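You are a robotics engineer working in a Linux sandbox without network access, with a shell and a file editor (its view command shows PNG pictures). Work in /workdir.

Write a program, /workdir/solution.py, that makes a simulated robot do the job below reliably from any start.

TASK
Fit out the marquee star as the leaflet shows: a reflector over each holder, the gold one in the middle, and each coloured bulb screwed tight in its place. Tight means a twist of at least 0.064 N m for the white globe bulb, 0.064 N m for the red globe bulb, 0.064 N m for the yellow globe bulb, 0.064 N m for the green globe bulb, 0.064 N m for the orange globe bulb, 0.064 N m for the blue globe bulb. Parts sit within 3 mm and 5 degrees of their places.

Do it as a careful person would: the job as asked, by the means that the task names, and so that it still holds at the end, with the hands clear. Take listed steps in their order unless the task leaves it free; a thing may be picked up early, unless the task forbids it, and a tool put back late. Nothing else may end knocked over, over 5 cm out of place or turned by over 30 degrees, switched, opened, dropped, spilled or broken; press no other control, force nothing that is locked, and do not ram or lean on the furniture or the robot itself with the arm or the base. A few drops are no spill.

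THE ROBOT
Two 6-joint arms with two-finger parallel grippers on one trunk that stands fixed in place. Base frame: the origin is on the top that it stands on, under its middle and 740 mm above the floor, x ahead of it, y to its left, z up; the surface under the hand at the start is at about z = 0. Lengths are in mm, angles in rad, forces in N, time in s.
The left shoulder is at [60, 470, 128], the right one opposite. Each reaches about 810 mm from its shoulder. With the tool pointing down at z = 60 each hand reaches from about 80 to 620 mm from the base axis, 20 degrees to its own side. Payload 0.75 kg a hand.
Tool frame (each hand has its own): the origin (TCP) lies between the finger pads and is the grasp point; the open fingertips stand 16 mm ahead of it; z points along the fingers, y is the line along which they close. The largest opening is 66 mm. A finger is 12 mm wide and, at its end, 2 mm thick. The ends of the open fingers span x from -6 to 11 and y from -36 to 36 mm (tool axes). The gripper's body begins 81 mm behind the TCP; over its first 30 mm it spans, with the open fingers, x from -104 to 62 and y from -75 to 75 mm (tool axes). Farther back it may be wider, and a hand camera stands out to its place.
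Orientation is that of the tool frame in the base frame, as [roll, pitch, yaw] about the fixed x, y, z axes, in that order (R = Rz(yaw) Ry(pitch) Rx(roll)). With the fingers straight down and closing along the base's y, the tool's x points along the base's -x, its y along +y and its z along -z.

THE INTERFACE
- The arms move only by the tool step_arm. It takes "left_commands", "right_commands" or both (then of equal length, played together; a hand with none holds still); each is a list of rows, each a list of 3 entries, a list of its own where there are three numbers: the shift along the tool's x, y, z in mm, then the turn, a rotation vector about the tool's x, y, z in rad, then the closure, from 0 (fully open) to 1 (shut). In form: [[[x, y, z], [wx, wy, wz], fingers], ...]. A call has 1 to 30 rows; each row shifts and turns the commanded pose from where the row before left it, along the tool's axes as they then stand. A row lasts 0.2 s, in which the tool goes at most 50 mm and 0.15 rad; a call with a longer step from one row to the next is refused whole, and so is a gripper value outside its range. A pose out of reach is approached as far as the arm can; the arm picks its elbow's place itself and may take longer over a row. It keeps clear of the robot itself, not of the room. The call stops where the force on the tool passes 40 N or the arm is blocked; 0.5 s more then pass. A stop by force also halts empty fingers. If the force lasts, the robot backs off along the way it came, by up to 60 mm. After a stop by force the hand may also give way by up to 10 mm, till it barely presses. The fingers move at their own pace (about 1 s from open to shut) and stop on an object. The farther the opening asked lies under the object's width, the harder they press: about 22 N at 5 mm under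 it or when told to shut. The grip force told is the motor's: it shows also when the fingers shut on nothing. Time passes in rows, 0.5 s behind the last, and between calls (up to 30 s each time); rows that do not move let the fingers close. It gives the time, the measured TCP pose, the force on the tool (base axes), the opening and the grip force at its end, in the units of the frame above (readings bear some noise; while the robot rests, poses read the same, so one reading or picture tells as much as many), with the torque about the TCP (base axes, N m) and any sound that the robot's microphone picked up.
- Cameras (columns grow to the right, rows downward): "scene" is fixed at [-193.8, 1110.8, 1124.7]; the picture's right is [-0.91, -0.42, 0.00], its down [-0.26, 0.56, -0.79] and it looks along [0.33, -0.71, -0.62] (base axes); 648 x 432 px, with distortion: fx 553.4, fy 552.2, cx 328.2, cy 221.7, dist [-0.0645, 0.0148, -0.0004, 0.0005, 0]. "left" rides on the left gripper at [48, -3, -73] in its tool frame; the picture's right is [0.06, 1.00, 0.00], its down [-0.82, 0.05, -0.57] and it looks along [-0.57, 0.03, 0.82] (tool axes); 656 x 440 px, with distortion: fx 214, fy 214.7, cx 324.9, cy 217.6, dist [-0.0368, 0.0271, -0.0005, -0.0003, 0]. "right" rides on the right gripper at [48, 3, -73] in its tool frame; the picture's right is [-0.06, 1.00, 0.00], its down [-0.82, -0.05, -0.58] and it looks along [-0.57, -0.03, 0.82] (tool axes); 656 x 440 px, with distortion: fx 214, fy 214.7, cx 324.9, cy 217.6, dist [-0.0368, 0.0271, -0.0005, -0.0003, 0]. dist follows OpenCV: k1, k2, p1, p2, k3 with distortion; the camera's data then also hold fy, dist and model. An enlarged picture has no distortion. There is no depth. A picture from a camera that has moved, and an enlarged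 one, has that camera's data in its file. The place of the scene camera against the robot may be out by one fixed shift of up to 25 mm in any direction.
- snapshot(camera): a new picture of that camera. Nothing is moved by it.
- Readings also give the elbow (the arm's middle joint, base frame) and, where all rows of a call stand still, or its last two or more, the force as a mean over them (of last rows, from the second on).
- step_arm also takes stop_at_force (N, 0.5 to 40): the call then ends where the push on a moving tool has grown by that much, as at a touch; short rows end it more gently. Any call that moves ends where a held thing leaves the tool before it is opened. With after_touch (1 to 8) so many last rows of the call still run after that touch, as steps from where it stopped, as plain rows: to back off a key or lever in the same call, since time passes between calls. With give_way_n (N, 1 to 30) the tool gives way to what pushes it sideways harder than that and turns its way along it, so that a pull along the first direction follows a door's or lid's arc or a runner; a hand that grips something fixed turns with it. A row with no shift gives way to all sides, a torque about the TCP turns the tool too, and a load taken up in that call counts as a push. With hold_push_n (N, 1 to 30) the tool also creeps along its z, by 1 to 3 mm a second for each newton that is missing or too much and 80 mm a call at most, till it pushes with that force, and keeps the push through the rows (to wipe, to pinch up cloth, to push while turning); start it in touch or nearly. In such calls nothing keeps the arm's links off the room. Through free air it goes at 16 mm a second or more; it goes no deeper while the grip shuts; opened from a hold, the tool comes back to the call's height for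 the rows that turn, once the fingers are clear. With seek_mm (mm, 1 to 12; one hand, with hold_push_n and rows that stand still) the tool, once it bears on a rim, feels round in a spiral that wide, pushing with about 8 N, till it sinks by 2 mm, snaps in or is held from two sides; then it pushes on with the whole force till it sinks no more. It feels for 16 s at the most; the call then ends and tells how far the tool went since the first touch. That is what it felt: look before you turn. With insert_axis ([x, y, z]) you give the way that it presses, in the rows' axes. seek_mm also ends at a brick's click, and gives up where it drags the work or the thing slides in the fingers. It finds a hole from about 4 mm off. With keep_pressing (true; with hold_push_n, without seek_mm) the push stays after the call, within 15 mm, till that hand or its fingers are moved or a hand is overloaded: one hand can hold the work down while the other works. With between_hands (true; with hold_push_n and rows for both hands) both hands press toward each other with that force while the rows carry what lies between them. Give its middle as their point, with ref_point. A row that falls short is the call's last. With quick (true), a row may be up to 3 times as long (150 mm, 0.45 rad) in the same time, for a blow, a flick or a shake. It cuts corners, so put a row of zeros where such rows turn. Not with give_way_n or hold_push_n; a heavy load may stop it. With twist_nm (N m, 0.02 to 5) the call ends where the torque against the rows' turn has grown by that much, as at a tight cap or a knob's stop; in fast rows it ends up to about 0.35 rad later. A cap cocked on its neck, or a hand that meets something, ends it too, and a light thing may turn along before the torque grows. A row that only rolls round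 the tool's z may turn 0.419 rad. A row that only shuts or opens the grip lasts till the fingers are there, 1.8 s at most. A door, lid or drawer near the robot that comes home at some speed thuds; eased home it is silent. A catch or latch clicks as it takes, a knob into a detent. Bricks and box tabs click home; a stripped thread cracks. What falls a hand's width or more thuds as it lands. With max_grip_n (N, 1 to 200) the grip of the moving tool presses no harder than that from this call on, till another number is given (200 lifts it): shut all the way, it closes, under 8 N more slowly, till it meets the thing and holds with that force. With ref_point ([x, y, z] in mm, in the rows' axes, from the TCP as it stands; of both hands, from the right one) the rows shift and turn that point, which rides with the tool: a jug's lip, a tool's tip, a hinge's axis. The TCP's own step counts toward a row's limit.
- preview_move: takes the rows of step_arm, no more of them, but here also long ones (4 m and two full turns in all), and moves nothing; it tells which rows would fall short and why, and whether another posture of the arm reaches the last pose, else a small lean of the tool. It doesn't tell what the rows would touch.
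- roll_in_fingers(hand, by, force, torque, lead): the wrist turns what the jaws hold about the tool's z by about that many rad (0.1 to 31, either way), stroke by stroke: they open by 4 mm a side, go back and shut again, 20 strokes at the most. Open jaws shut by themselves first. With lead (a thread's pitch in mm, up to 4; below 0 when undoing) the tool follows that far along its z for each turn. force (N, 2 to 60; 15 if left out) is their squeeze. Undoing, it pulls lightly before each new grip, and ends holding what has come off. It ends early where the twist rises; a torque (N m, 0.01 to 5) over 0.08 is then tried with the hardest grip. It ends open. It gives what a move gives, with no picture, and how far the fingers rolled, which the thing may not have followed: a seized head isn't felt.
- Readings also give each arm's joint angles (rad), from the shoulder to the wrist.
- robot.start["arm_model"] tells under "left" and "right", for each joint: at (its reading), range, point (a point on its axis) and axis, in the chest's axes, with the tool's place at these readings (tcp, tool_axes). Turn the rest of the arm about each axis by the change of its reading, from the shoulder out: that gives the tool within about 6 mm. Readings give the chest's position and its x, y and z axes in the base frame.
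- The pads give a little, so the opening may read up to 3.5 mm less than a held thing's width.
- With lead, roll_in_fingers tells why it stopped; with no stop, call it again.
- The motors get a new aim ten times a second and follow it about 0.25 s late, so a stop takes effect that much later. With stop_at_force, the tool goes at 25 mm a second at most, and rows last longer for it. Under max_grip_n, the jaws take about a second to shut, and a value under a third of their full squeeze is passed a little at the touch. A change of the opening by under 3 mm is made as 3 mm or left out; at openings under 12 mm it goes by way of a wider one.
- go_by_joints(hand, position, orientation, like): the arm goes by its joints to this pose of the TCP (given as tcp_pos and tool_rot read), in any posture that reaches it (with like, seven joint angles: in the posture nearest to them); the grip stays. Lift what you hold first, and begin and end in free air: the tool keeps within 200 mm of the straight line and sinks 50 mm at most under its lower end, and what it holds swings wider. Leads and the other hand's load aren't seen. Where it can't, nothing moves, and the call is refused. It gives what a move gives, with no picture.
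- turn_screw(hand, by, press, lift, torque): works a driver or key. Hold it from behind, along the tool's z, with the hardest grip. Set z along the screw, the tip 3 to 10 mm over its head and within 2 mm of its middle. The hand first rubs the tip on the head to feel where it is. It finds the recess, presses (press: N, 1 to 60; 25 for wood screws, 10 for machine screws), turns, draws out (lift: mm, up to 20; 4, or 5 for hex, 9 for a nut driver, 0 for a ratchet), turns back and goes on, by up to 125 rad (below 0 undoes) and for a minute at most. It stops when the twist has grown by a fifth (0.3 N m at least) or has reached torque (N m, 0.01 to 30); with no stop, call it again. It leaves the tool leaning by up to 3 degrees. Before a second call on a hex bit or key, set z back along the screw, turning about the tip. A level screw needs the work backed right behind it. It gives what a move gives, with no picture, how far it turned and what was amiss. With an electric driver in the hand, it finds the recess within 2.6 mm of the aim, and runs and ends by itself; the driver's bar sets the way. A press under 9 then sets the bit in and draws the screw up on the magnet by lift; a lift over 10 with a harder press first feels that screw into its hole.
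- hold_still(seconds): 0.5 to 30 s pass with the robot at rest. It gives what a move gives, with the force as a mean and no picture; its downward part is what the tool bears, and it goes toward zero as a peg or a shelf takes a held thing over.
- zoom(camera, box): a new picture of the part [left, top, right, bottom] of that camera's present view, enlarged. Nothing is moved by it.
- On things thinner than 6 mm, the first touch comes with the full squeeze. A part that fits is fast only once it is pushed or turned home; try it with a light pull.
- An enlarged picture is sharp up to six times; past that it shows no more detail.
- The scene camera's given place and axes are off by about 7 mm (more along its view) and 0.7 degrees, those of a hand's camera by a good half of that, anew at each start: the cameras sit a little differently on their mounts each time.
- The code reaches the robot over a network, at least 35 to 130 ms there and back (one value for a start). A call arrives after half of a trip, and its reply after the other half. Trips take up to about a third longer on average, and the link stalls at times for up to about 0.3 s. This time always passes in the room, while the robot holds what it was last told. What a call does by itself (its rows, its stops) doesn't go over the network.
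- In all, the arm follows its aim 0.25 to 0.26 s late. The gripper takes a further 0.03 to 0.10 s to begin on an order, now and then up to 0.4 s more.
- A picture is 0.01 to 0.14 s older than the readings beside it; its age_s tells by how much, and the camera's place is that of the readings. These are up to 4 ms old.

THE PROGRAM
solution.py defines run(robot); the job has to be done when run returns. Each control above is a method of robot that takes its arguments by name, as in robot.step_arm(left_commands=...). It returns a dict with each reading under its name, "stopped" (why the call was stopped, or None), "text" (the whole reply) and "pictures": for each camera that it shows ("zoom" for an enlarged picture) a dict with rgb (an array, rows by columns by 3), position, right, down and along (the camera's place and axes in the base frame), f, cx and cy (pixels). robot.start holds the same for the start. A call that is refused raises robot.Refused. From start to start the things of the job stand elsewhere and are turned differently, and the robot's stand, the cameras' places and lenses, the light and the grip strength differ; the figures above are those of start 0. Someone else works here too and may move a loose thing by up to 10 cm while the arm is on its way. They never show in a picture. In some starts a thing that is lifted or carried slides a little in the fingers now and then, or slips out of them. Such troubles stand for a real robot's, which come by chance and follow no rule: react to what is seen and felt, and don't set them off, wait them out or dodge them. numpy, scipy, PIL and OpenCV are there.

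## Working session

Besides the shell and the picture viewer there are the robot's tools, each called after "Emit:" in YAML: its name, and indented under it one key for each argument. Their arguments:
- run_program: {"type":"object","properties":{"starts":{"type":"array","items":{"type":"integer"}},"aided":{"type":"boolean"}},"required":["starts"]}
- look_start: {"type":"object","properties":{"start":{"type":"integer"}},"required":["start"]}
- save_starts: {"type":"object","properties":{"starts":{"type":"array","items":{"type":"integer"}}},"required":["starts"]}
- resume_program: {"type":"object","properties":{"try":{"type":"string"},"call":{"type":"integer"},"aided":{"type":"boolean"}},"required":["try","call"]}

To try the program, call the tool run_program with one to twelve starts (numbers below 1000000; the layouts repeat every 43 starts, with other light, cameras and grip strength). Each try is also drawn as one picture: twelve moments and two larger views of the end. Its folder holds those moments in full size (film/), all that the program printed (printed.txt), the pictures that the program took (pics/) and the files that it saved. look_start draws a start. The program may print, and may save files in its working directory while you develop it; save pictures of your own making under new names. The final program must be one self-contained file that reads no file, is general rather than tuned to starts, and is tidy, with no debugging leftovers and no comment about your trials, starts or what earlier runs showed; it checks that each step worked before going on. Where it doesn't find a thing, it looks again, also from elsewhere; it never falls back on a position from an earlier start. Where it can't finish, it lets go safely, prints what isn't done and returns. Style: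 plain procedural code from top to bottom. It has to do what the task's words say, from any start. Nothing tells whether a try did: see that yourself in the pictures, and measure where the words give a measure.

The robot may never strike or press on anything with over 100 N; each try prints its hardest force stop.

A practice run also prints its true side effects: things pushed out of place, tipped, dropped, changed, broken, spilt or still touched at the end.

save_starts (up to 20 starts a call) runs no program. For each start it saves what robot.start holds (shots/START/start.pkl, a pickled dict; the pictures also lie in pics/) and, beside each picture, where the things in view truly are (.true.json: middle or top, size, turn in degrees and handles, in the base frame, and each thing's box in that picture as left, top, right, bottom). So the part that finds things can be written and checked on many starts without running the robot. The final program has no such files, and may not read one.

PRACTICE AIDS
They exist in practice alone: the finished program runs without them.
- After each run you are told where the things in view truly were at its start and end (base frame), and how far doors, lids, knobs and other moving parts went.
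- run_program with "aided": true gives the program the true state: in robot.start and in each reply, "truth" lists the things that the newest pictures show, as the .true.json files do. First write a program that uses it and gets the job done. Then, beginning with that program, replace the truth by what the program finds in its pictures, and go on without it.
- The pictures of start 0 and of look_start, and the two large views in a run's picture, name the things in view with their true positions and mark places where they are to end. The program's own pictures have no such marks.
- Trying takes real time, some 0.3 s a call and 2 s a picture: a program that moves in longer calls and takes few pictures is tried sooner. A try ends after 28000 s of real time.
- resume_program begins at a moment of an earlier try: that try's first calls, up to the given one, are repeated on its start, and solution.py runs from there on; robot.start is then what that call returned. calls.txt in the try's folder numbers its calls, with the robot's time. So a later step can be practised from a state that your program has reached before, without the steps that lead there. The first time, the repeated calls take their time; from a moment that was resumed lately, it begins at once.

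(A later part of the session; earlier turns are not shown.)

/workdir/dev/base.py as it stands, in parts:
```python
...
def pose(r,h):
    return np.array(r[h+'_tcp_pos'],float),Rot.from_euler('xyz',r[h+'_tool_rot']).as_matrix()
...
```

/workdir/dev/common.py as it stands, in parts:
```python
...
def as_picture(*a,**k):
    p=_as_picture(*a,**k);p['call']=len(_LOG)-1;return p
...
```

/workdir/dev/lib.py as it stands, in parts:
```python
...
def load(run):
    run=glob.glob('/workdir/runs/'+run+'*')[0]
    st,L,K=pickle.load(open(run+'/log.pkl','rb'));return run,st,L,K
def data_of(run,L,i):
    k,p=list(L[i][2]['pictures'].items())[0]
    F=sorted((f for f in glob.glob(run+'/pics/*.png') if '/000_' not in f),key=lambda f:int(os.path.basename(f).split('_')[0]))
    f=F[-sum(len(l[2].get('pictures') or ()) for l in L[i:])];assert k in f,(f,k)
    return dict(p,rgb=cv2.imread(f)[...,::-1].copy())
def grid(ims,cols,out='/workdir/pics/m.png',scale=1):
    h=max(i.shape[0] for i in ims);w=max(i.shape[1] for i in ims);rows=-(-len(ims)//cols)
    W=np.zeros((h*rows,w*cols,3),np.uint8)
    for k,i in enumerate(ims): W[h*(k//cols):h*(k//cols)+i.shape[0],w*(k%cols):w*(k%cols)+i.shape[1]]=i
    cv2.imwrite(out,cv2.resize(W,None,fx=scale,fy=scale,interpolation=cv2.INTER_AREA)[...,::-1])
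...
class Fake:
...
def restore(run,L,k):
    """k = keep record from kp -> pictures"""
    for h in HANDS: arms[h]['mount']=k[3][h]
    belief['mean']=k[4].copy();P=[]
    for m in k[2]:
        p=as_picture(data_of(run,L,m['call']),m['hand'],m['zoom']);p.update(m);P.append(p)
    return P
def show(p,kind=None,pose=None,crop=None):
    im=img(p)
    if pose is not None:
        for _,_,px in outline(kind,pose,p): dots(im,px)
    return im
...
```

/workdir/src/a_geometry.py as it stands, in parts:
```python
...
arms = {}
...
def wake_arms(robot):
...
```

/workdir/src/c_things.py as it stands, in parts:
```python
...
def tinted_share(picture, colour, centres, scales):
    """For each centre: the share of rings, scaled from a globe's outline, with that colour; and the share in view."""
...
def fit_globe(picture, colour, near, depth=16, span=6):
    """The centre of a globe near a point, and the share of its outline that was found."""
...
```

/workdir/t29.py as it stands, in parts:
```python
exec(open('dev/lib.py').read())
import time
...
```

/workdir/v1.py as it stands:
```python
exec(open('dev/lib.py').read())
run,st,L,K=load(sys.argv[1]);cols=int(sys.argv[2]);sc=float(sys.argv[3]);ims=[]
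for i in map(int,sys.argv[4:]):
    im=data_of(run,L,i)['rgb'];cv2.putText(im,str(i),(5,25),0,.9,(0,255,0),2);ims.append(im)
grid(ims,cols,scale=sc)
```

Emit:
run_program:
  starts: [17,5]

```text
start 17: the program ran to its end; ended at 232 s after 233 calls; force stops 0; side effects: star bulb white is still touched; picture: runs/019_start17/film.png
truly, at the start (base frame, mm): gold reflector middle [374.0, 273.0, 20.0], turned -90.0 degrees; silver reflector middle [469.0, 273.0, 20.0], turned -90.0 degrees; silver reflector middle [279.0, 168.0, 20.0], turned -90.0 degrees; silver reflector middle [374.0, 168.0, 20.0], turned -90.0 degrees; silver reflector middle [495.0, 154.0, 20.0], turned 7.0 degrees; silver reflector middle [279.0, 273.0, 20.0], turned -90.0 degrees; white globe bulb middle [374.0, -367.0, 42.0], turned -90.0 degrees; red globe bulb middle [374.0, -262.0, 42.0], turned -90.0 degrees; yellow globe bulb middle [469.0, -367.0, 42.0], turned -90.0 degrees; green globe bulb middle [469.0, -262.0, 42.0], turned -90.0 degrees; orange globe bulb middle [279.0, -262.0, 42.0], turned -90.0 degrees; blue globe bulb middle [409.0, -439.0, 19.0], turned -92.0 degrees; marquee star middle [376.0, -47.0, 32.0], turned -90.0 degrees; black project board middle [374.0, -47.0, 13.0], turned -90.0 degrees; marquee star leaflet middle [648.0, -86.0, 133.0], turned -91.0 degrees
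truly, at the end (base frame, mm): gold reflector middle [353.0, -47.0, 45.0], turned -149.0 degrees; silver reflector middle [377.0, 32.0, 45.0], turned 151.0 degrees; silver reflector middle [286.0, -95.0, 45.0], turned 126.0 degrees; silver reflector middle [378.0, -125.0, 45.0], turned 126.0 degrees; silver reflector middle [433.0, -47.0, 45.0], turned 19.0 degrees; silver reflector middle [285.0, 2.0, 45.0], turned -115.0 degrees; white globe bulb middle [351.0, -48.0, 99.0], turned -30.0 degrees; red globe bulb middle [374.0, -262.0, 42.0], turned -90.0 degrees; yellow globe bulb middle [469.0, -367.0, 42.0], turned -90.0 degrees; green globe bulb middle [469.0, -262.0, 42.0], turned -90.0 degrees; orange globe bulb middle [279.0, -262.0, 42.0], turned -90.0 degrees; blue globe bulb middle [409.0, -439.0, 19.0], turned -92.0 degrees; marquee star middle [376.0, -47.0, 32.0], turned -90.0 degrees; black project board middle [374.0, -47.0, 13.0], turned -90.0 degrees; blue t-shirt middle [353.0, 484.0, 46.0], its own corners (two of the hem, then the upper outer ends) [[311.0, 386.0, 2.0], [329.0, 418.0, 1.0], [392.0, 387.0, 30.0], [379.0, 388.0, 4.0]], the middle of its top edge [374.0, 543.0, 79.0], 12% lying open; marquee star leaflet middle [648.0, -86.0, 133.0], turned -91.0 degrees
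CRASH py", line 1260, in measure_held
    require(pose is not None, 'the part does not show in the fingers')
    ~~~~~~~^^^^^^^^^^^^^^^^^^^^^^^^^^^^^^^^^^^^^^^^^^^^^^^^^^^^^^^^^^^
  File "solution.py", line 14, in require
    raise RuntimeError(trouble)
RuntimeError: the part does not show in the fingers

start 5: the program ran to its end; ended at 281 s after 259 calls; force stops 0; side effects: star bulb white is still touched; picture: runs/019_start5/film.png
truly, at the start (base frame, mm): gold reflector middle [374.0, 273.0, 20.0], turned -90.0 degrees; silver reflector middle [540.0, 308.0, 17.0], turned -84.0 degrees; silver reflector middle [216.0, 268.0, 20.0], turned -1.0 degrees; silver reflector middle [374.0, 168.0, 20.0], turned -90.0 degrees; silver reflector middle [469.0, 168.0, 20.0], turned -90.0 degrees; silver reflector middle [279.0, 273.0, 20.0], turned -90.0 degrees; white globe bulb middle [438.0, -442.0, 20.0], turned 126.0 degrees; red globe bulb middle [360.0, -201.0, 35.0], turned 102.0 degrees; yellow globe bulb middle [512.0, -300.0, 31.0], turned -179.0 degrees; green globe bulb middle [469.0, -262.0, 42.0], turned -90.0 degrees; orange globe bulb middle [279.0, -262.0, 42.0], turned -90.0 degrees; blue globe bulb middle [277.0, -464.0, 20.0], turned -111.0 degrees; marquee star middle [376.0, -47.0, 32.0], turned -90.0 degrees; black project board middle [374.0, -47.0, 13.0], turned -90.0 degrees; marquee star leaflet middle [644.0, -47.0, 133.0], turned -90.0 degrees; blue t-shirt middle [353.0, 485.0, 46.0], its own corners (two of the hem, then the upper outer ends) [[310.0, 386.0, 2.0], [328.0, 418.0, 1.0], [392.0, 388.0, 30.0], [378.0, 389.0, 4.0]], the middle of its top edge [374.0, 543.0, 79.0], 12% lying open
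truly, at the end (base frame, mm): gold reflector middle [352.0, -47.0, 45.0], turned -138.0 degrees; silver reflector middle [377.0, -124.0, 45.0], turned -163.0 degrees; silver reflector middle [434.0, -47.0, 45.0], turned 74.0 degrees; silver reflector middle [286.0, -96.0, 45.0], turned 115.0 degrees; silver reflector middle [285.0, 1.0, 45.0], turned -163.0 degrees; silver reflector middle [377.0, 32.0, 45.0], turned -148.0 degrees; white globe bulb middle [349.0, -45.0, 102.0], turned -161.0 degrees; red globe bulb middle [360.0, -201.0, 35.0], turned 102.0 degrees; yellow globe bulb middle [512.0, -300.0, 31.0], turned -179.0 degrees; green globe bulb middle [469.0, -262.0, 42.0], turned -90.0 degrees; orange globe bulb middle [279.0, -262.0, 42.0], turned -90.0 degrees; blue globe bulb middle [277.0, -464.0, 20.0], turned -111.0 degrees; marquee star middle [376.0, -47.0, 32.0], turned -90.0 degrees; black project board middle [374.0, -47.0, 13.0], turned -90.0 degrees; blue t-shirt middle [353.0, 485.0, 46.0], its own corners (two of the hem, then the upper outer ends) [[310.0, 386.0, 2.0], [328.0, 418.0, 1.0], [392.0, 388.0, 30.0], [378.0, 389.0, 4.0]], the middle of its top edge [374.0, 543.0, 79.0], 12% lying open; marquee star leaflet middle [644.0, -47.0, 133.0], turned -90.0 degrees
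CRASH py", line 1260, in measure_held
    require(pose is not None, 'the part does not show in the fingers')
    ~~~~~~~^^^^^^^^^^^^^^^^^^^^^^^^^^^^^^^^^^^^^^^^^^^^^^^^^^^^^^^^^^^
  File "solution.py", line 14, in require
    raise RuntimeError(trouble)
RuntimeError: the part does not show in the fingers
```

```bash
cd /workdir; grep -v ' look ' runs/019_start17/out.txt | cut -c1-200 | head -150
```

```text
[18 23] world [358.4  -46.13   0.01 380.11 -45.99   0.01]
[38 48] reflector silver [283.04 270.6   26.5 ] 2
[38 48] reflector gold [377.75 272.41  28.59] 2
[38 48] reflector silver [475.03 272.38  27.3 ] 1
[38 48] reflector silver [284.77 165.91  27.74] 2
[38 48] reflector silver [378.93 168.2   29.4 ] 2
[38 48] reflector silver [500.71 155.58  29.05] 2
[38 48] bulb white [ 382.15 -363.35   54.  ] 0
[38 48] bulb red [ 381.34 -255.35   43.  ] 0
[38 48] bulb yellow [ 478.18 -366.62   54.  ] 0
[38 48] bulb green [ 477.37 -258.63   54.  ] 0
[38 48] bulb orange [ 289.37 -260.05   43.  ] 0
[38 48] bulb blue [ 426.7  -435.01   20.  ] 0
[38 48] CHECKPOINT surveyed after call 38
[38 48] === reflector 0
[41 58] refit 40 [133 136]
[41 58] hover shift [ 0.69 -0.58  0.58]
[42 59] at part tcp [378.16 272.77  27.03] miss [ 0.27 -0.95  2.14] F [ 1.  -0.8  3.8] T [0.09 0.12 0.08] w 66.0 0.1 
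[46 62] refit 45 [112 124]
[46 62] grip [1.61 0.07 5.21] [-17.86   0.05 -54.44] tilt 0.4
[49 66] refit 48 [112 124]
[49 66] grip [1.51 0.06 5.34] [-17.82  -0.06 -54.45] tilt 0.3
[49 66] line up [ -0.53  -0.78 -24.8 ] aside 2.87
[52 67] refit 51 [118 124]
[52 67] grip [1.49 0.09 5.44] [-17.77  -0.02 -54.47] tilt 0.2
[52 67] line up [ 0.   -0.67 -7.08] aside 1.54
[56 69] refit 55 [120 124]
[56 69] grip [1.55 0.08 5.34] [-17.89  -0.02 -54.43] tilt 0.4
[56 69] line up [ 0.3   0.62 -3.  ] aside 0.56
[59 70] refit 58 [ 96 124]
[59 70] grip [1.61 0.08 5.26] [-17.64  -0.03 -54.51] tilt 1.0
[59 70] put on tcp [358.92 -47.62  36.5 ] miss [-0.73 -0.05 -1.2 ] F [-2.8  6.   1.4] T [0.01 0.   0.02] w 49.1 9.1 
[59 70] offset [ 0.85 -0.23  1.85]
[63 73] refit 62 [121 136]
[63 73] seated 0 [ 0.82 -0.14  1.2 ] 0.11128281467755007
[63 73] CHECKPOINT r0 after call 63
[63 73] === reflector 5
[67 82] refit 66 [131 138]
[67 82] hover shift [-0.21 -1.41 -0.71]
[69 85] at part tcp [379.19 166.34  26.27] miss [-0.48  0.45  2.42] F [ 1.3 -1.8  3.3] T [0.21 0.02 0.07] w 66.0 0.1 
[73 88] refit 72 [ 90 101]
[73 88] grip [ 0.36 -0.07  8.13] [-32.    -1.32 -47.51] tilt 0.3
[77 96] refit 76 [ 88 102]
[77 96] grip [ 0.32 -0.09  8.24] [-31.97  -1.29 -47.53] tilt 1.3
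[77 96] line up [ -0.12   2.44 -28.27] aside 1.08
[80 98] refit 79 [ 90 102]
[80 98] grip [ 0.22 -0.1   8.39] [-31.95  -1.38 -47.54] tilt 0.5
[80 98] line up [ 0.15 -1.18 -4.17] aside 1.99
[88 102] refit 87 [ 92 101]
[88 102] grip [ 0.39 -0.09  8.14] [-31.94  -1.35 -47.55] tilt 0.3
[88 102] line up [-0.1  -0.53 -1.26] aside 0.78
[91 104] refit 90 [ 76 102]
[91 104] grip [ 0.49 -0.09  8.  ] [-32.03  -1.29 -47.49] tilt 0.4
[91 104] put on tcp [ 384.89 -125.72   40.96] miss [-0.74  0.46 -5.66] F [ 0.  -1.   2.4] T [0.16 0.08 0.01] w 49.3 8.6 
[91 104] offset [ 0.62 -0.45  6.32]
[95 107] refit 94 [115 138]
[95 107] seated 5 [0.39 0.11 1.39] 0.14367125646534715
[95 107] CHECKPOINT r5 after call 95
[95 107] === reflector 1
[99 112] refit 98 [133 138]
[99 112] hover shift [-0.56 -2.28 -0.65]
[105 118] at part tcp [499.86 152.55  30.5 ] miss [ 0.29  0.75 -2.1 ] F [ 1.5 -0.6 -4.1] T [-0.04 -0.08  0.08] w 66.0 0.1 
[109 121] refit 108 [103 113]
[109 121] grip [ 4.35  0.08 10.8 ] [-27.89   1.56 -50.02] tilt 0.5
[112 124] refit 111 [103 112]
[112 124] grip [ 4.33  0.11 10.85] [-27.89   1.58 -50.03] tilt 0.3
[112 124] line up [ -1.94   0.14 -24.74] aside 1.72
[115 126] refit 114 [101 112]
[115 126] grip [ 4.34  0.13 10.81] [-27.91   1.62 -50.01] tilt 0.1
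[115 126] line up [ 0.36  0.27 -6.96] aside 1.00
[118 127] refit 117 [103 112]
[118 127] grip [ 4.37  0.12 10.77] [-27.94   1.61 -50.  ] tilt 0.0
[118 127] line up [ 0.46  0.15 -4.64] aside 0.92
[121 128] refit 120 [ 95 112]
[121 128] grip [ 4.34  0.1  10.85] [-27.92   1.67 -50.01] tilt 0.8
[121 128] put on tcp [439.84 -47.32  36.94] miss [ 0.31  0.39 -1.64] F [ 0.8 -2.   1.9] T [0.18 0.13 0.02] w 48.5 9.3 
[121 128] offset [-0.17 -0.66  2.18]
[125 130] refit 124 [117 138]
[125 130] seated 1 [-0.48 -0.25  0.99] 0.06411701517883542
[125 130] CHECKPOINT r1 after call 125
[125 130] === reflector 4
[129 138] refit 128 [129 136]
[129 138] hover shift [-0.47 -0.05  0.21]
[131 141] at part tcp [283.8  167.52  24.7 ] miss [ 0.49 -1.65  3.25] F [0.1 1.8 1.9] T [0.14 0.12 0.05] w 65.5 0.1 
[135 144] refit 134 [104 119]
[135 144] grip [2.19 0.02 3.66] [-17.8   -0.14 -54.46] tilt 0.5
[138 150] refit 137 [109 119]
[138 150] grip [ 2.14 -0.    3.75] [-17.73  -0.17 -54.48] tilt 0.8
[138 150] line up [  1.39   0.7  -23.66] aside 2.61
[141 152] refit 140 [111 120]
[141 152] grip [2.17 0.03 3.71] [-17.8   -0.08 -54.46] tilt 0.6
[141 152] line up [ 0.46 -2.26 -4.84] aside 3.09
[146 154] refit 145 [118 121]
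[146 154] grip [2.16 0.03 3.74] [-17.81  -0.12 -54.46] tilt 0.5
[146 154] line up [-0.18 -0.36 -2.09] aside 0.64
[149 156] refit 148 [ 99 121]
[149 156] grip [2.17 0.01 3.75] [-17.87  -0.12 -54.44] tilt 1.4
[149 156] put on tcp [292.77 -95.48  38.  ] miss [-0.27 -0.46 -2.7 ] F [-0.8  1.8  1.5] T [0.19 0.07 0.  ] w 48.5 8.8 
[149 156] offset [0.49 0.1  3.28]
[153 158] refit 152 [117 136]
[153 158] seated 4 [0.24 0.5  0.84] 0.23307640145322867
[153 158] CHECKPOINT r4 after call 153
[153 158] === reflector 2
[157 164] refit 156 [124 132]
[157 164] hover shift [-2.01  0.14  1.04]
[159 167] at part tcp [473.07 272.57  28.38] miss [-0.06 -0.05 -0.04] F [ 0.4  0.3 -4.5] T [-0.06 -0.16 -0.01] w 66.0 0.1 
[163 170] refit 162 [111 121]
[163 170] grip [5.23 0.2  9.78] [  0.63   0.42 -57.29] tilt 0.4
[166 175] refit 165 [116 121]
[166 175] grip [5.17 0.17 9.86] [  0.65   0.51 -57.29] tilt 0.1
[166 175] line up [ -0.91  -1.91 -17.69] aside 3.49
[169 176] refit 168 [118 121]
[169 176] grip [5.17 0.18 9.87] [  0.67   0.52 -57.29] tilt 0.1
[169 176] line up [ 0.51  0.38 -8.7 ] aside 1.27
[175 180] refit 174 [116 121]
[175 180] grip [5.18 0.17 9.86] [  0.63   0.43 -57.29] tilt 0.3
[175 180] line up [-0.38  0.65 -1.9 ] aside 0.50
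[178 181] refit 177 [ 97 121]
[178 181] grip [5.13 0.2  9.92] [  0.31   0.61 -57.29] tilt 1.6
[178 181] put on tcp [382.5   31.22  38.54] miss [ 0.64 -0.76 -3.24] F [-6.1  8.5 -0.1] T [-0.07 -0.01 -0.01] w 48.1 8.4 
[178 181] offset [-0.44  0.3   3.78]
[182 184] refit 181 [115 134]
[182 184] seated 2 [-0.7   0.66  0.99] 0.08132079941573409
[182 184] CHECKPOINT r2 after call 182
[182 184] === reflector 3
[186 189] refit 185 [126 134]
[186 189] hover shift [ 0.98 -0.4   2.6 ]
[191 194] at part tcp [284.45 268.67  33.34] miss [-0.43  1.52 -4.25] F [1.1 0.4 0.5] T [-0.05  0.01  0.03] w 66.0 0.2 
[195 197] refit 194 [114 122]
[195 197] grip [ 5.77 -0.04 10.83] [  1.83   0.55 -57.26] tilt 0.3
[198 200] refit 197 [121 122]
[198 200] grip [ 5.69 -0.05 11.01] [  2.05   0.49 -57.26] tilt 0.3
[198 200] line up [  2.16  -2.61 -19.87] aside 5.54
[201 201] refit 200 [117 122]
[201 201] grip [ 5.7  -0.03 10.94] [  1.94   0.49 -57.26] tilt 0.2
[201 201] line up [ 1.43  0.36 -8.67] aside 2.03
[204 202] refit 203 [119 122]
[204 202] grip [ 5.7  -0.03 10.94] [  1.92   0.46 -57.26] tilt 0.4
[204 202] line up [-0.01  0.71 -6.6 ] aside 0.37
[207 203] refit 206 [104 120]
[207 203] grip [ 5.68 -0.03 10.9 ] [  3.66  -0.15 -57.18] tilt 0.9
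[207 203] put on tcp [291.42   1.15  36.73] miss [ 0.23 -1.12 -1.43] F [-1.4  4.7  2.7] T [0.15 0.09 0.  ] w 47.9 8.2 
[207 203] offset [-0.21  0.55  2.07]
[211 206] refit 210 [118 130]
[211 206] seated 3 [-0.38  0.52  1.06] 0.13105493365397727
[211 206] CHECKPOINT r3 after call 211
[211 206] === bulb 0 white
[215 212] planned right [-30.36   0.   -48.59] lean 32
[219 218] refit 218 [48 48  2  2] 0.98
[219 218] hover shift [ 1.16  0.88 -1.33]
```

```bash
cd /workdir; grep -v ' look ' runs/019_start5/out.txt | cut -c1-200 | grep -v refit | tail -90
```

```text
[122 139] grip [ 4.85  0.14 11.41] [-25.97   1.03 -51.06] tilt 0.2
[122 139] line up [ 0.29  0.26 -7.83] aside 0.99
[125 140] grip [ 4.84  0.14 11.43] [-25.96   1.   -51.07] tilt 0.1
[125 140] line up [-0.6   0.19 -7.52] aside 0.51
[128 142] grip [ 4.88  0.13 11.42] [-24.99   0.93 -51.55] tilt 0.1
[128 142] put on tcp [433.85 -44.3   36.28] miss [-0.28 -0.12 -0.98] F [ 1.7 -0.9  3.8] T [0.11 0.08 0.01] w 47.8 8.0 
[128 142] offset [ 0.39 -0.13  1.57]
[132 145] seated 1 [ 0.16 -0.06  0.96] 0.16295010193125156
[132 145] CHECKPOINT r1 after call 132
[132 145] === reflector 4
[136 154] hover shift [-0.24  0.23 -1.03]
[137 156] at part tcp [372.58 170.99  29.54] miss [-0.28 -0.73 -1.54] F [ 0.9 -1.   2.1] T [0.08 0.08 0.02] w 65.9 0.1 
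[141 159] grip [ 3.55 -0.02  7.62] [-18.59  -0.81 -54.19] tilt 0.1
[144 166] grip [ 3.53 -0.02  7.66] [-18.61  -0.8  -54.19] tilt 0.5
[144 166] line up [ -0.23   1.77 -21.75] aside 0.46
[147 168] grip [ 3.54 -0.03  7.64] [-18.58  -0.89 -54.19] tilt 0.2
[147 168] line up [ 1.42 -1.08 -7.82] aside 2.76
[154 172] grip [ 3.53 -0.03  7.67] [-18.61  -0.85 -54.18] tilt 0.4
[154 172] line up [ 0.07  0.14 -3.6 ] aside 0.37
[157 174] grip [ 3.53 -0.02  7.69] [-18.33  -0.82 -54.28] tilt 0.8
[157 174] put on tcp [286.33 -93.26  36.9 ] miss [-0.27  0.14 -1.6 ] F [-1.5  2.6  0.9] T [ 0.14 -0.02 -0.01] w 49.1 7.8 
[157 174] offset [ 0.44 -0.43  2.17]
[161 177] seated 4 [ 0.26 -0.63  1.3 ] 0.1159646866184177
[161 177] CHECKPOINT r4 after call 161
[161 177] === reflector 2
[165 183] hover shift [1.45 0.07 1.79]
[167 185] at part tcp [277.69 273.22  31.  ] miss [ 0.38  0.18 -1.55] F [ 0.4  0.1 -5. ] T [-0.11 -0.04  0.02] w 66.0 0.0 
[171 189] grip [ 6.    0.04 10.95] [  0.93   0.66 -57.28] tilt 0.3
[174 192] grip [ 5.91  0.06 11.12] [  1.08   0.67 -57.28] tilt 0.7
[174 192] line up [  1.11  -1.34 -18.47] aside 3.72
[177 193] grip [ 5.94  0.05 11.01] [  0.96   0.64 -57.28] tilt 0.1
[177 193] line up [ 0.2  -0.24 -8.08] aside 1.34
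[186 199] grip [ 5.93  0.05 11.05] [  0.98   0.57 -57.28] tilt 0.4
[186 199] line up [-0.17  0.   -2.3 ] aside 0.26
[189 201] grip [ 6.07  0.11 10.98] [  1.26   0.01 -57.28] tilt 0.8
[189 201] put on tcp [376.    34.32  37.64] miss [ 0.67 -0.88 -2.34] F [-4.   7.1 -0.1] T [ 0.    0.03 -0.02] w 48.8 8.1 
[189 201] offset [-0.39  0.51  3.01]
[193 204] seated 2 [-0.84  0.49  1.54] 0.07726939433052425
[193 204] CHECKPOINT r2 after call 193
[193 204] === reflector 3
[197 210] hover shift [-1.12  1.38  0.9 ]
[198 212] at part tcp [466.53 169.97  28.43] miss [ 0.6   0.57 -0.21] F [ 1.2 -0.8  2.5] T [0.08 0.11 0.02] w 65.8 0.1 
[202 215] grip [3.06 0.   5.62] [ -1.93  -0.05 -57.26] tilt 0.1
[205 220] grip [3.03 0.   5.68] [ -1.91  -0.04 -57.26] tilt 0.3
[205 220] line up [ -1.24  -0.04 -23.17] aside 2.17
[208 221] grip [3.01 0.01 5.75] [ -1.79   0.06 -57.27] tilt 0.3
[208 221] line up [-0.06 -0.39 -8.12] aside 1.41
[212 223] grip [ 3.02 -0.01  5.69] [ -1.87  -0.   -57.27] tilt 0.4
[212 223] line up [-0.06  1.14 -5.7 ] aside 0.52
[215 225] grip [3.1  0.03 5.68] [ -0.02  -0.   -57.3 ] tilt 1.4
[215 225] put on tcp [285.19   3.69  37.09] miss [ 0.24 -0.52 -1.79] F [ 0.3 -1.2  1.9] T [0.15 0.02 0.05] w 48.4 8.5 
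[215 225] offset [-0.05  0.23  2.39]
[219 227] seated 3 [-0.35  0.09  1.51] 0.08508461822143583
[219 227] CHECKPOINT r3 after call 219
[219 227] === bulb 0 white
[226 237] lies [ 443.9  -446.15   20.3 ] tilt 90 way -54 [74 96 64 96]
[226 237] planned right [-55.34   0.   -14.83] lean 15
[230 243] hover shift [ 0.48  1.22 -0.63]
[231 245] at part tcp [ 444.78 -445.48   19.83] miss [-0.4   0.55 -0.16] F [1.9 0.1 2.9] T [-0.04  0.11  0.  ] w 58.0 0.0 
[235 249] grip [0.91 0.01 0.76] [-54.78  -0.52 -16.78] tilt 88.3
[235 249] turning cost 1.43 0
[239 254] put down tcp [ 431.55 -483.19   17.23] miss [ 3.95 -0.94  2.57] F [-0.2 -0.2  5. ] T [ 0.04  0.05 -0.01] w 36.9 5.3 
[247 262] lies [ 434.83 -478.51   21.29] tilt 64 way -53 [95 96 58 86]
[247 262] planned right [-30.36   0.   -48.59] lean 32
[251 268] hover shift [ 0.76 -0.25  0.23]
[252 270] at part tcp [ 434.69 -478.99   20.16] miss [0.9  0.23 1.36] F [ 0.6 -0.5  2.4] T [0.05 0.16 0.02] w 57.6 0.0 
[256 274] grip [2.19 0.08 0.55] [-29.55  -0.81 -49.08] tilt 62.9
[259 280] Traceback (most recent call last):
  File "solution.py", line 1705, in run
    try: _run(_Rec(robot))
         ~~~~^^^^^^^^^^^^^
  File "solution.py", line 1673, in run
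    say('=== bulb',holder,COLOURS[holder]);fit_bulb(robot,holder);checkpoint('b%d'%holder)
                                           ~~~~~~~~^^^^^^^^^^^^^^
  File "solution.py", line 1647, in fit_bulb
    insert_bulb(robot, bulb, holder)
    ~~~~~~~~~~~^^^^^^^^^^^^^^^^^^^^^
  File "solution.py", line 1558, in insert_bulb
    if cap[0] > 0.3 and cap[2] > 0.6 and carry_to(robot, hand, holder, CAP_END):
                                         ~~~~~~~~^^^^^^^^^^^^^^^^^^^^^^^^^^^^^^
  File "solution.py", line 1352, in carry_to
    measure_held(robot, hand)
    ~~~~~~~~~~~~^^^^^^^^^^^^^
  File "solution.py", line 1260, in measure_held
    require(pose is not None, 'the part does not show in the fingers')
    ~~~~~~~^^^^^^^^^^^^^^^^^^^^^^^^^^^^^^^^^^^^^^^^^^^^^^^^^^^^^^^^^^^
  File "solution.py", line 14, in require
    raise RuntimeError(trouble)
RuntimeError: the part does not show in the fingers
```

```bash
cd /workdir; tail -42 runs/019_start17/out.txt | cut -c1-200 | head -24; python3 v1.py 019_start17 3 0.7 213 214 218 224 225 227 228 231 232
```

```text
[207 203] refit 206 [104 120]
[207 203] grip [ 5.68 -0.03 10.9 ] [  3.66  -0.15 -57.18] tilt 0.9
[207 203] put on tcp [291.42   1.15  36.73] miss [ 0.23 -1.12 -1.43] F [-1.4  4.7  2.7] T [0.15 0.09 0.  ] w 47.9 8.2 
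[207 203] offset [-0.21  0.55  2.07]
[210 206] look left 209 [53 56  0  0 16 35  0  0  0  0]
[211 206] refit 210 [118 130]
[211 206] seated 3 [-0.38  0.52  1.06] 0.13105493365397727
[211 206] CHECKPOINT r3 after call 211
[211 206] === bulb 0 white
[214 212] look right 213 [ 0  1  0  0  6 45 10 31  0  0]
[215 212] planned right [-30.36   0.   -48.59] lean 32
[218 218] look right 217 [ 0  0  0  0 14 34  7 37  9 17]
[219 218] refit 218 [48 48  2  2] 0.98
[219 218] hover shift [ 1.16  0.88 -1.33]
[226 225] at part tcp [ 383.35 -367.03   52.6 ] miss [-0.68  0.81 -1.9 ] F [ 0.1 -0.7 -4.2] T [ 0.11 -0.1   0.1 ] w 58.0 0.1 
[229 228] look right 228 [ 0  0  0  0 21 39  9 37 14 31]
[230 228] refit 229 [31 35 10 28] 0.94
[230 228] grip [3.51 0.02 5.68] [-30.28  -0.25 -48.64] tilt 0.3
[232 232] look right 231 [24 24  0  0 14 21  0 14  0  0]
[233 232] Traceback (most recent call last):
  File "solution.py", line 1705, in run
    try: _run(_Rec(robot))
         ~~~~^^^^^^^^^^^^^
  File "solution.py", line 1673, in runTraceback (most recent call last):
  File "/workdir/v1.py", line 4, in <module>
    im=data_of(run,L,i)['rgb'];cv2.putText(im,str(i),(5,25),0,.9,(0,255,0),2);ims.append(im)
       ~~~~~~~^^^^^^^^^
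  File "<string>", line 8, in data_of
IndexError: list index out of range
```

View /workdir/pics/m.png

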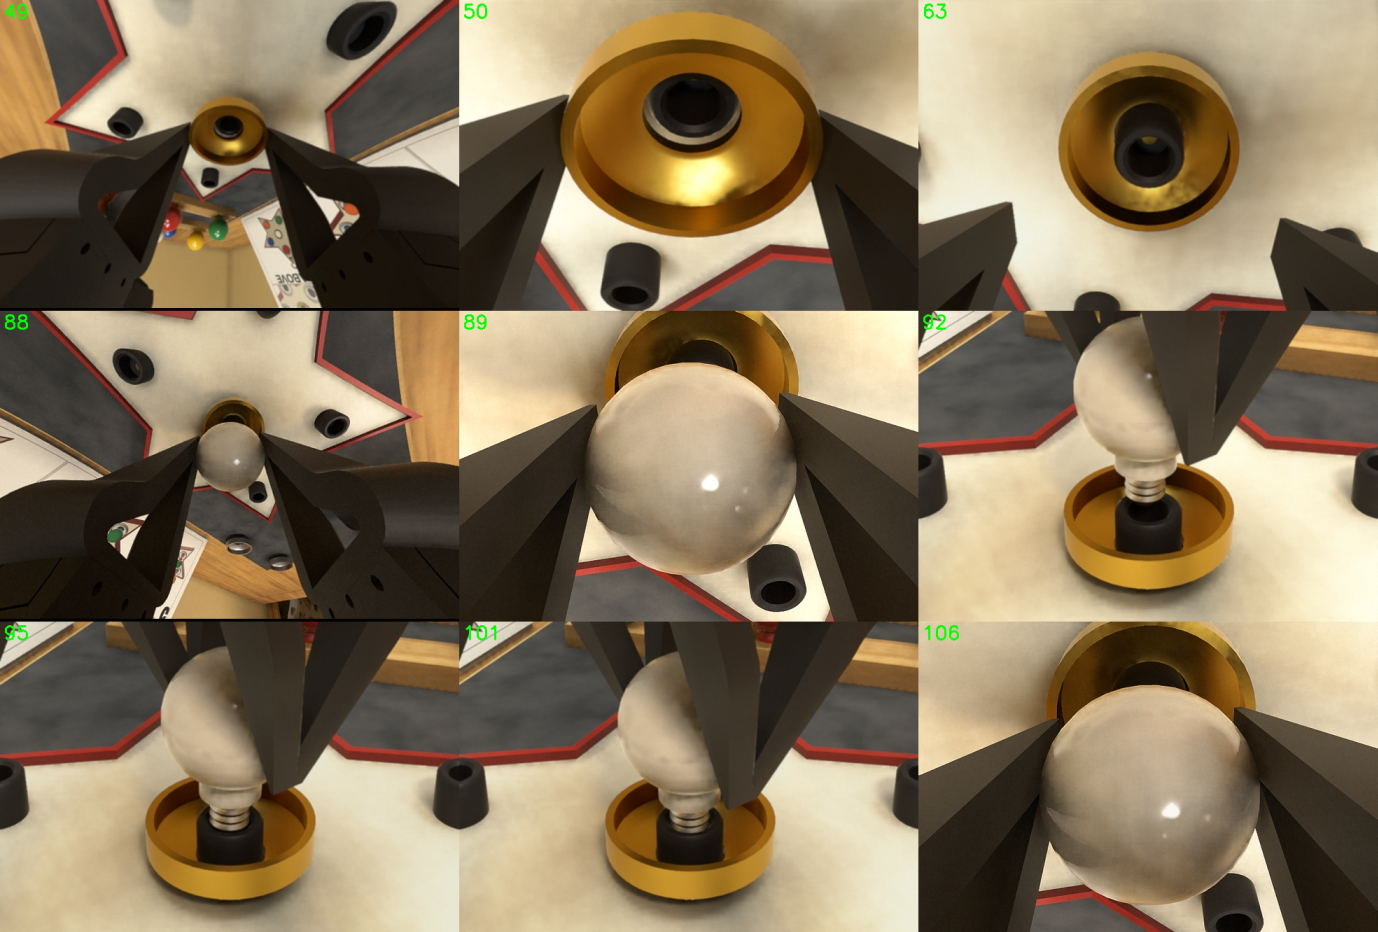

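```bash
cd /workdir; cat > v1.py <<'EOF'
exec(open('dev/lib.py').read())
run,st,L,K=load(sys.argv[1]);cols=int(sys.argv[2]);sc=float(sys.argv[3]);ims=[]
for i in map(int,sys.argv[4:]):
    if i>=len(L) or not L[i][2].get('pictures'): print('no picture',i);continue
    im=data_of(run,L,i)['rgb'];cv2.putText(im,str(i),(5,25),0,.9,(0,255,0),2);ims.append(im)
grid(ims,cols,scale=sc)
EOF
python3 v1.py 019_start17 3 0.7 213 214 218 228 229 231 232
```

```text
(no output)
```

View /workdir/pics/m.png

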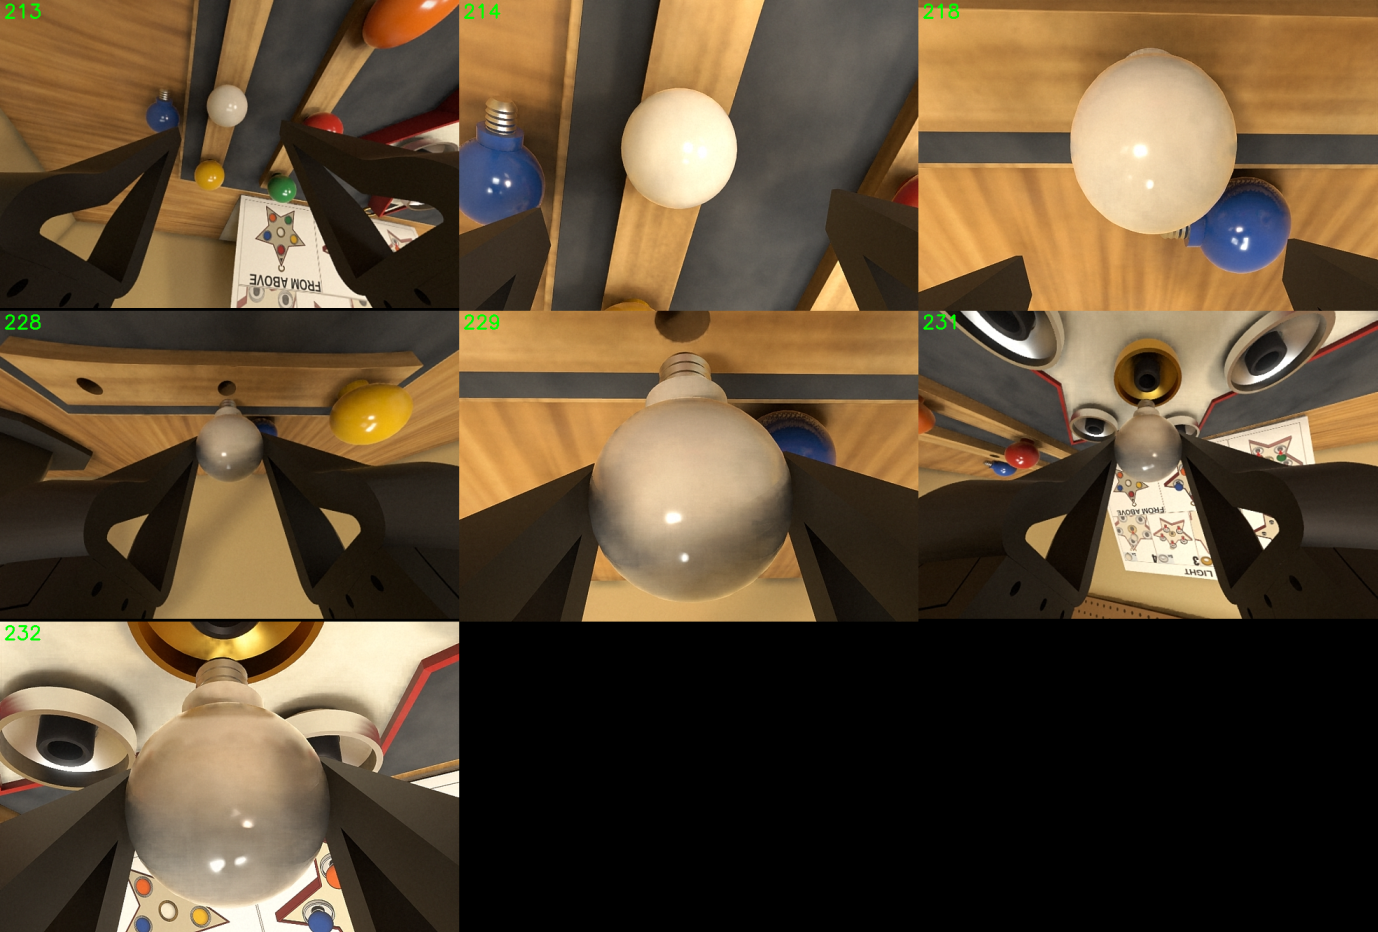

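```bash
cd /workdir; cat > t30.py <<'EOF'
exec(open('dev/lib.py').read())
ims=[]
for r,i in (('019_start17',231),('019_start5',257),('019_start17',209),('019_start5',217)):
    run,st,L,K=load(r)
    im=data_of(run,L,i)['rgb'][:260,100:560]
    ims.append(cv2.resize(im,None,fx=2,fy=2,interpolation=cv2.INTER_CUBIC))
grid(ims,2)
EOF
python3 t30.py
```

```text
(no output)
```

View /workdir/pics/m.png

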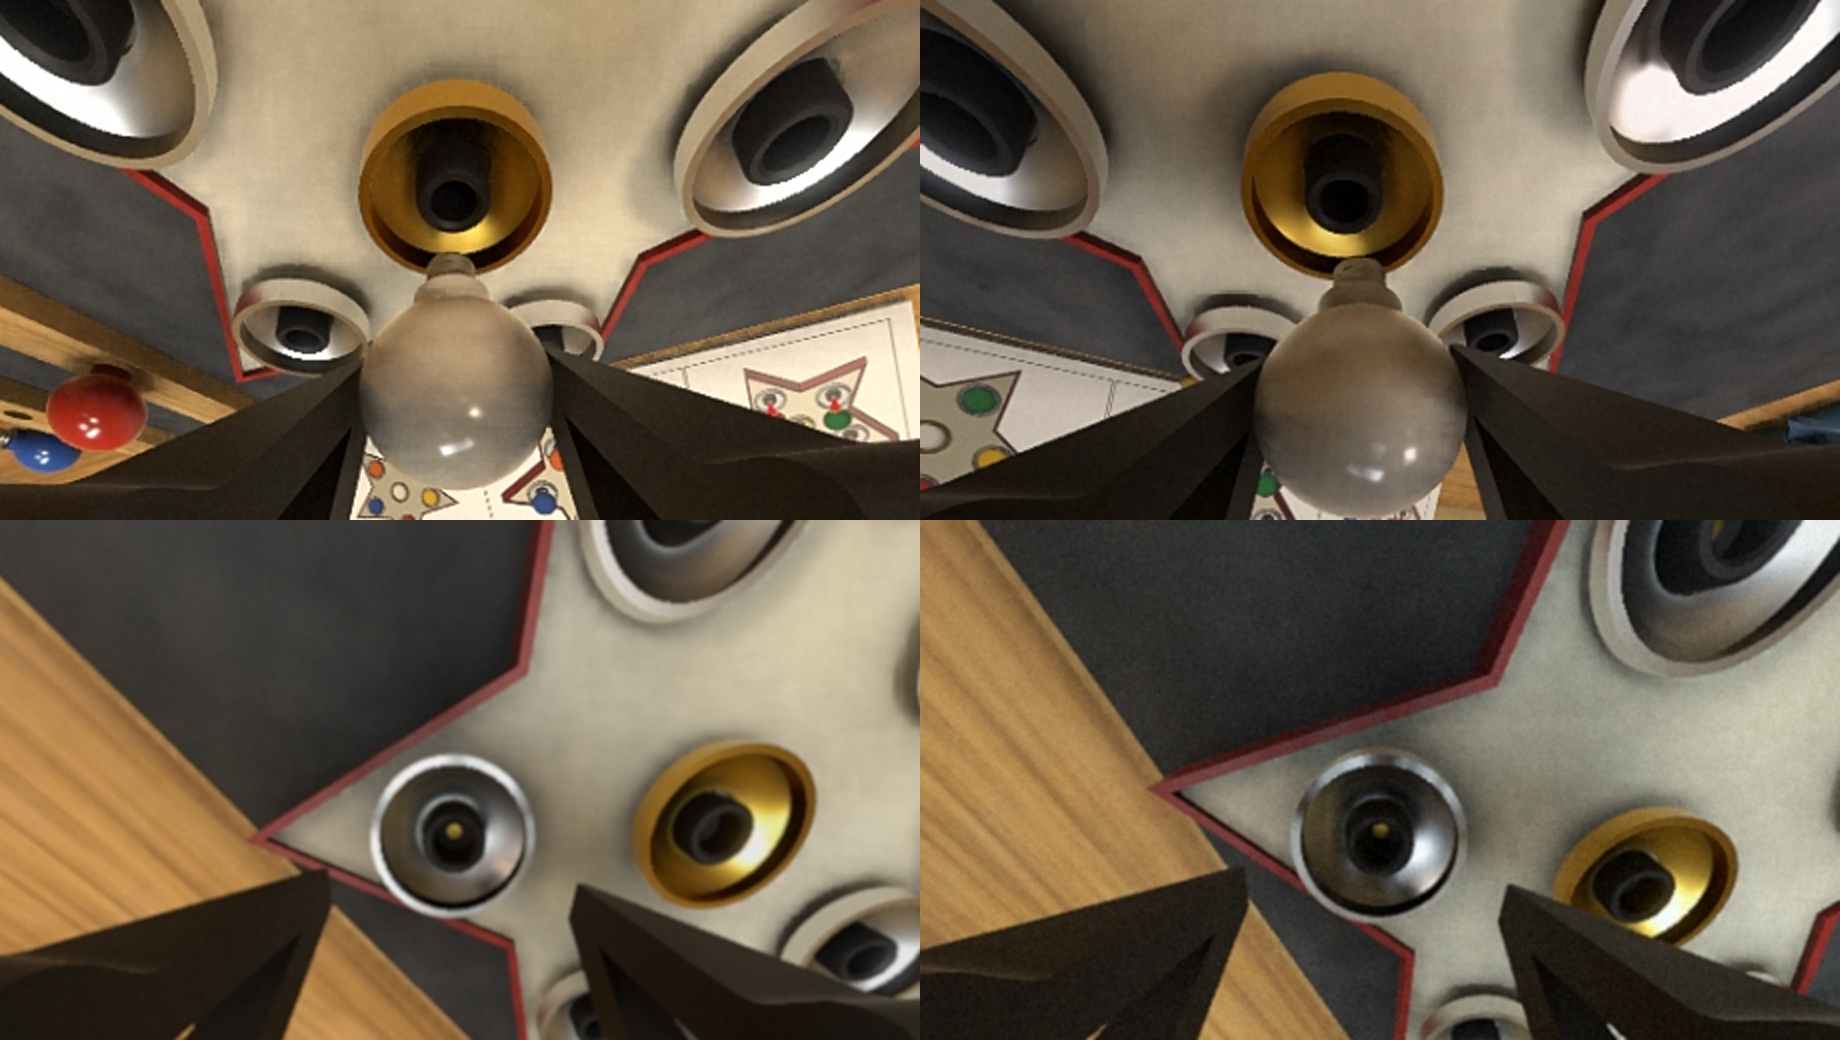

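```bash
cd /workdir; cat > t31.py <<'EOF'
exec(open('dev/lib.py').read())
ims=[]
for r,i in (('019_start17',232),('019_start5',258)):
    run,st,L,K=load(r);wake_arms(Fake(st))
    held=[k for k in K if k[1]=='held' and k[5]=='bulb']
    for k in held:
        p=restore(run,L,k)[0];pose=k[7];ims.append(show(p,'bulb',pose))
    # same pose relative to the camera in the failing picture
    arms['right']['width']=p['width']
    p2=as_picture(data_of(run,L,i),'right');p2['zoom']=p2['f'][0]/214;p2=as_picture(data_of(run,L,i),'right',p2['zoom']);p2['pose']=p['pose']
    c,share=fit_globe(p2,'white',pose[:3,3],8,6);print(c-pose[:3,3],share,tinted_share(p2,'white',c[None],(.35,.8)))
    ims.append(show(p2,'bulb',pose))
grid(ims,3,scale=.9)
EOF
python3 t31.py
```

```text
[-2.24  8.54  3.02] 0.3142857142857143 (array([0.64]), array([0.94]))
[-1.58  1.95  8.29] 0.35294117647058826 (array([0.7]), array([0.82]))
```

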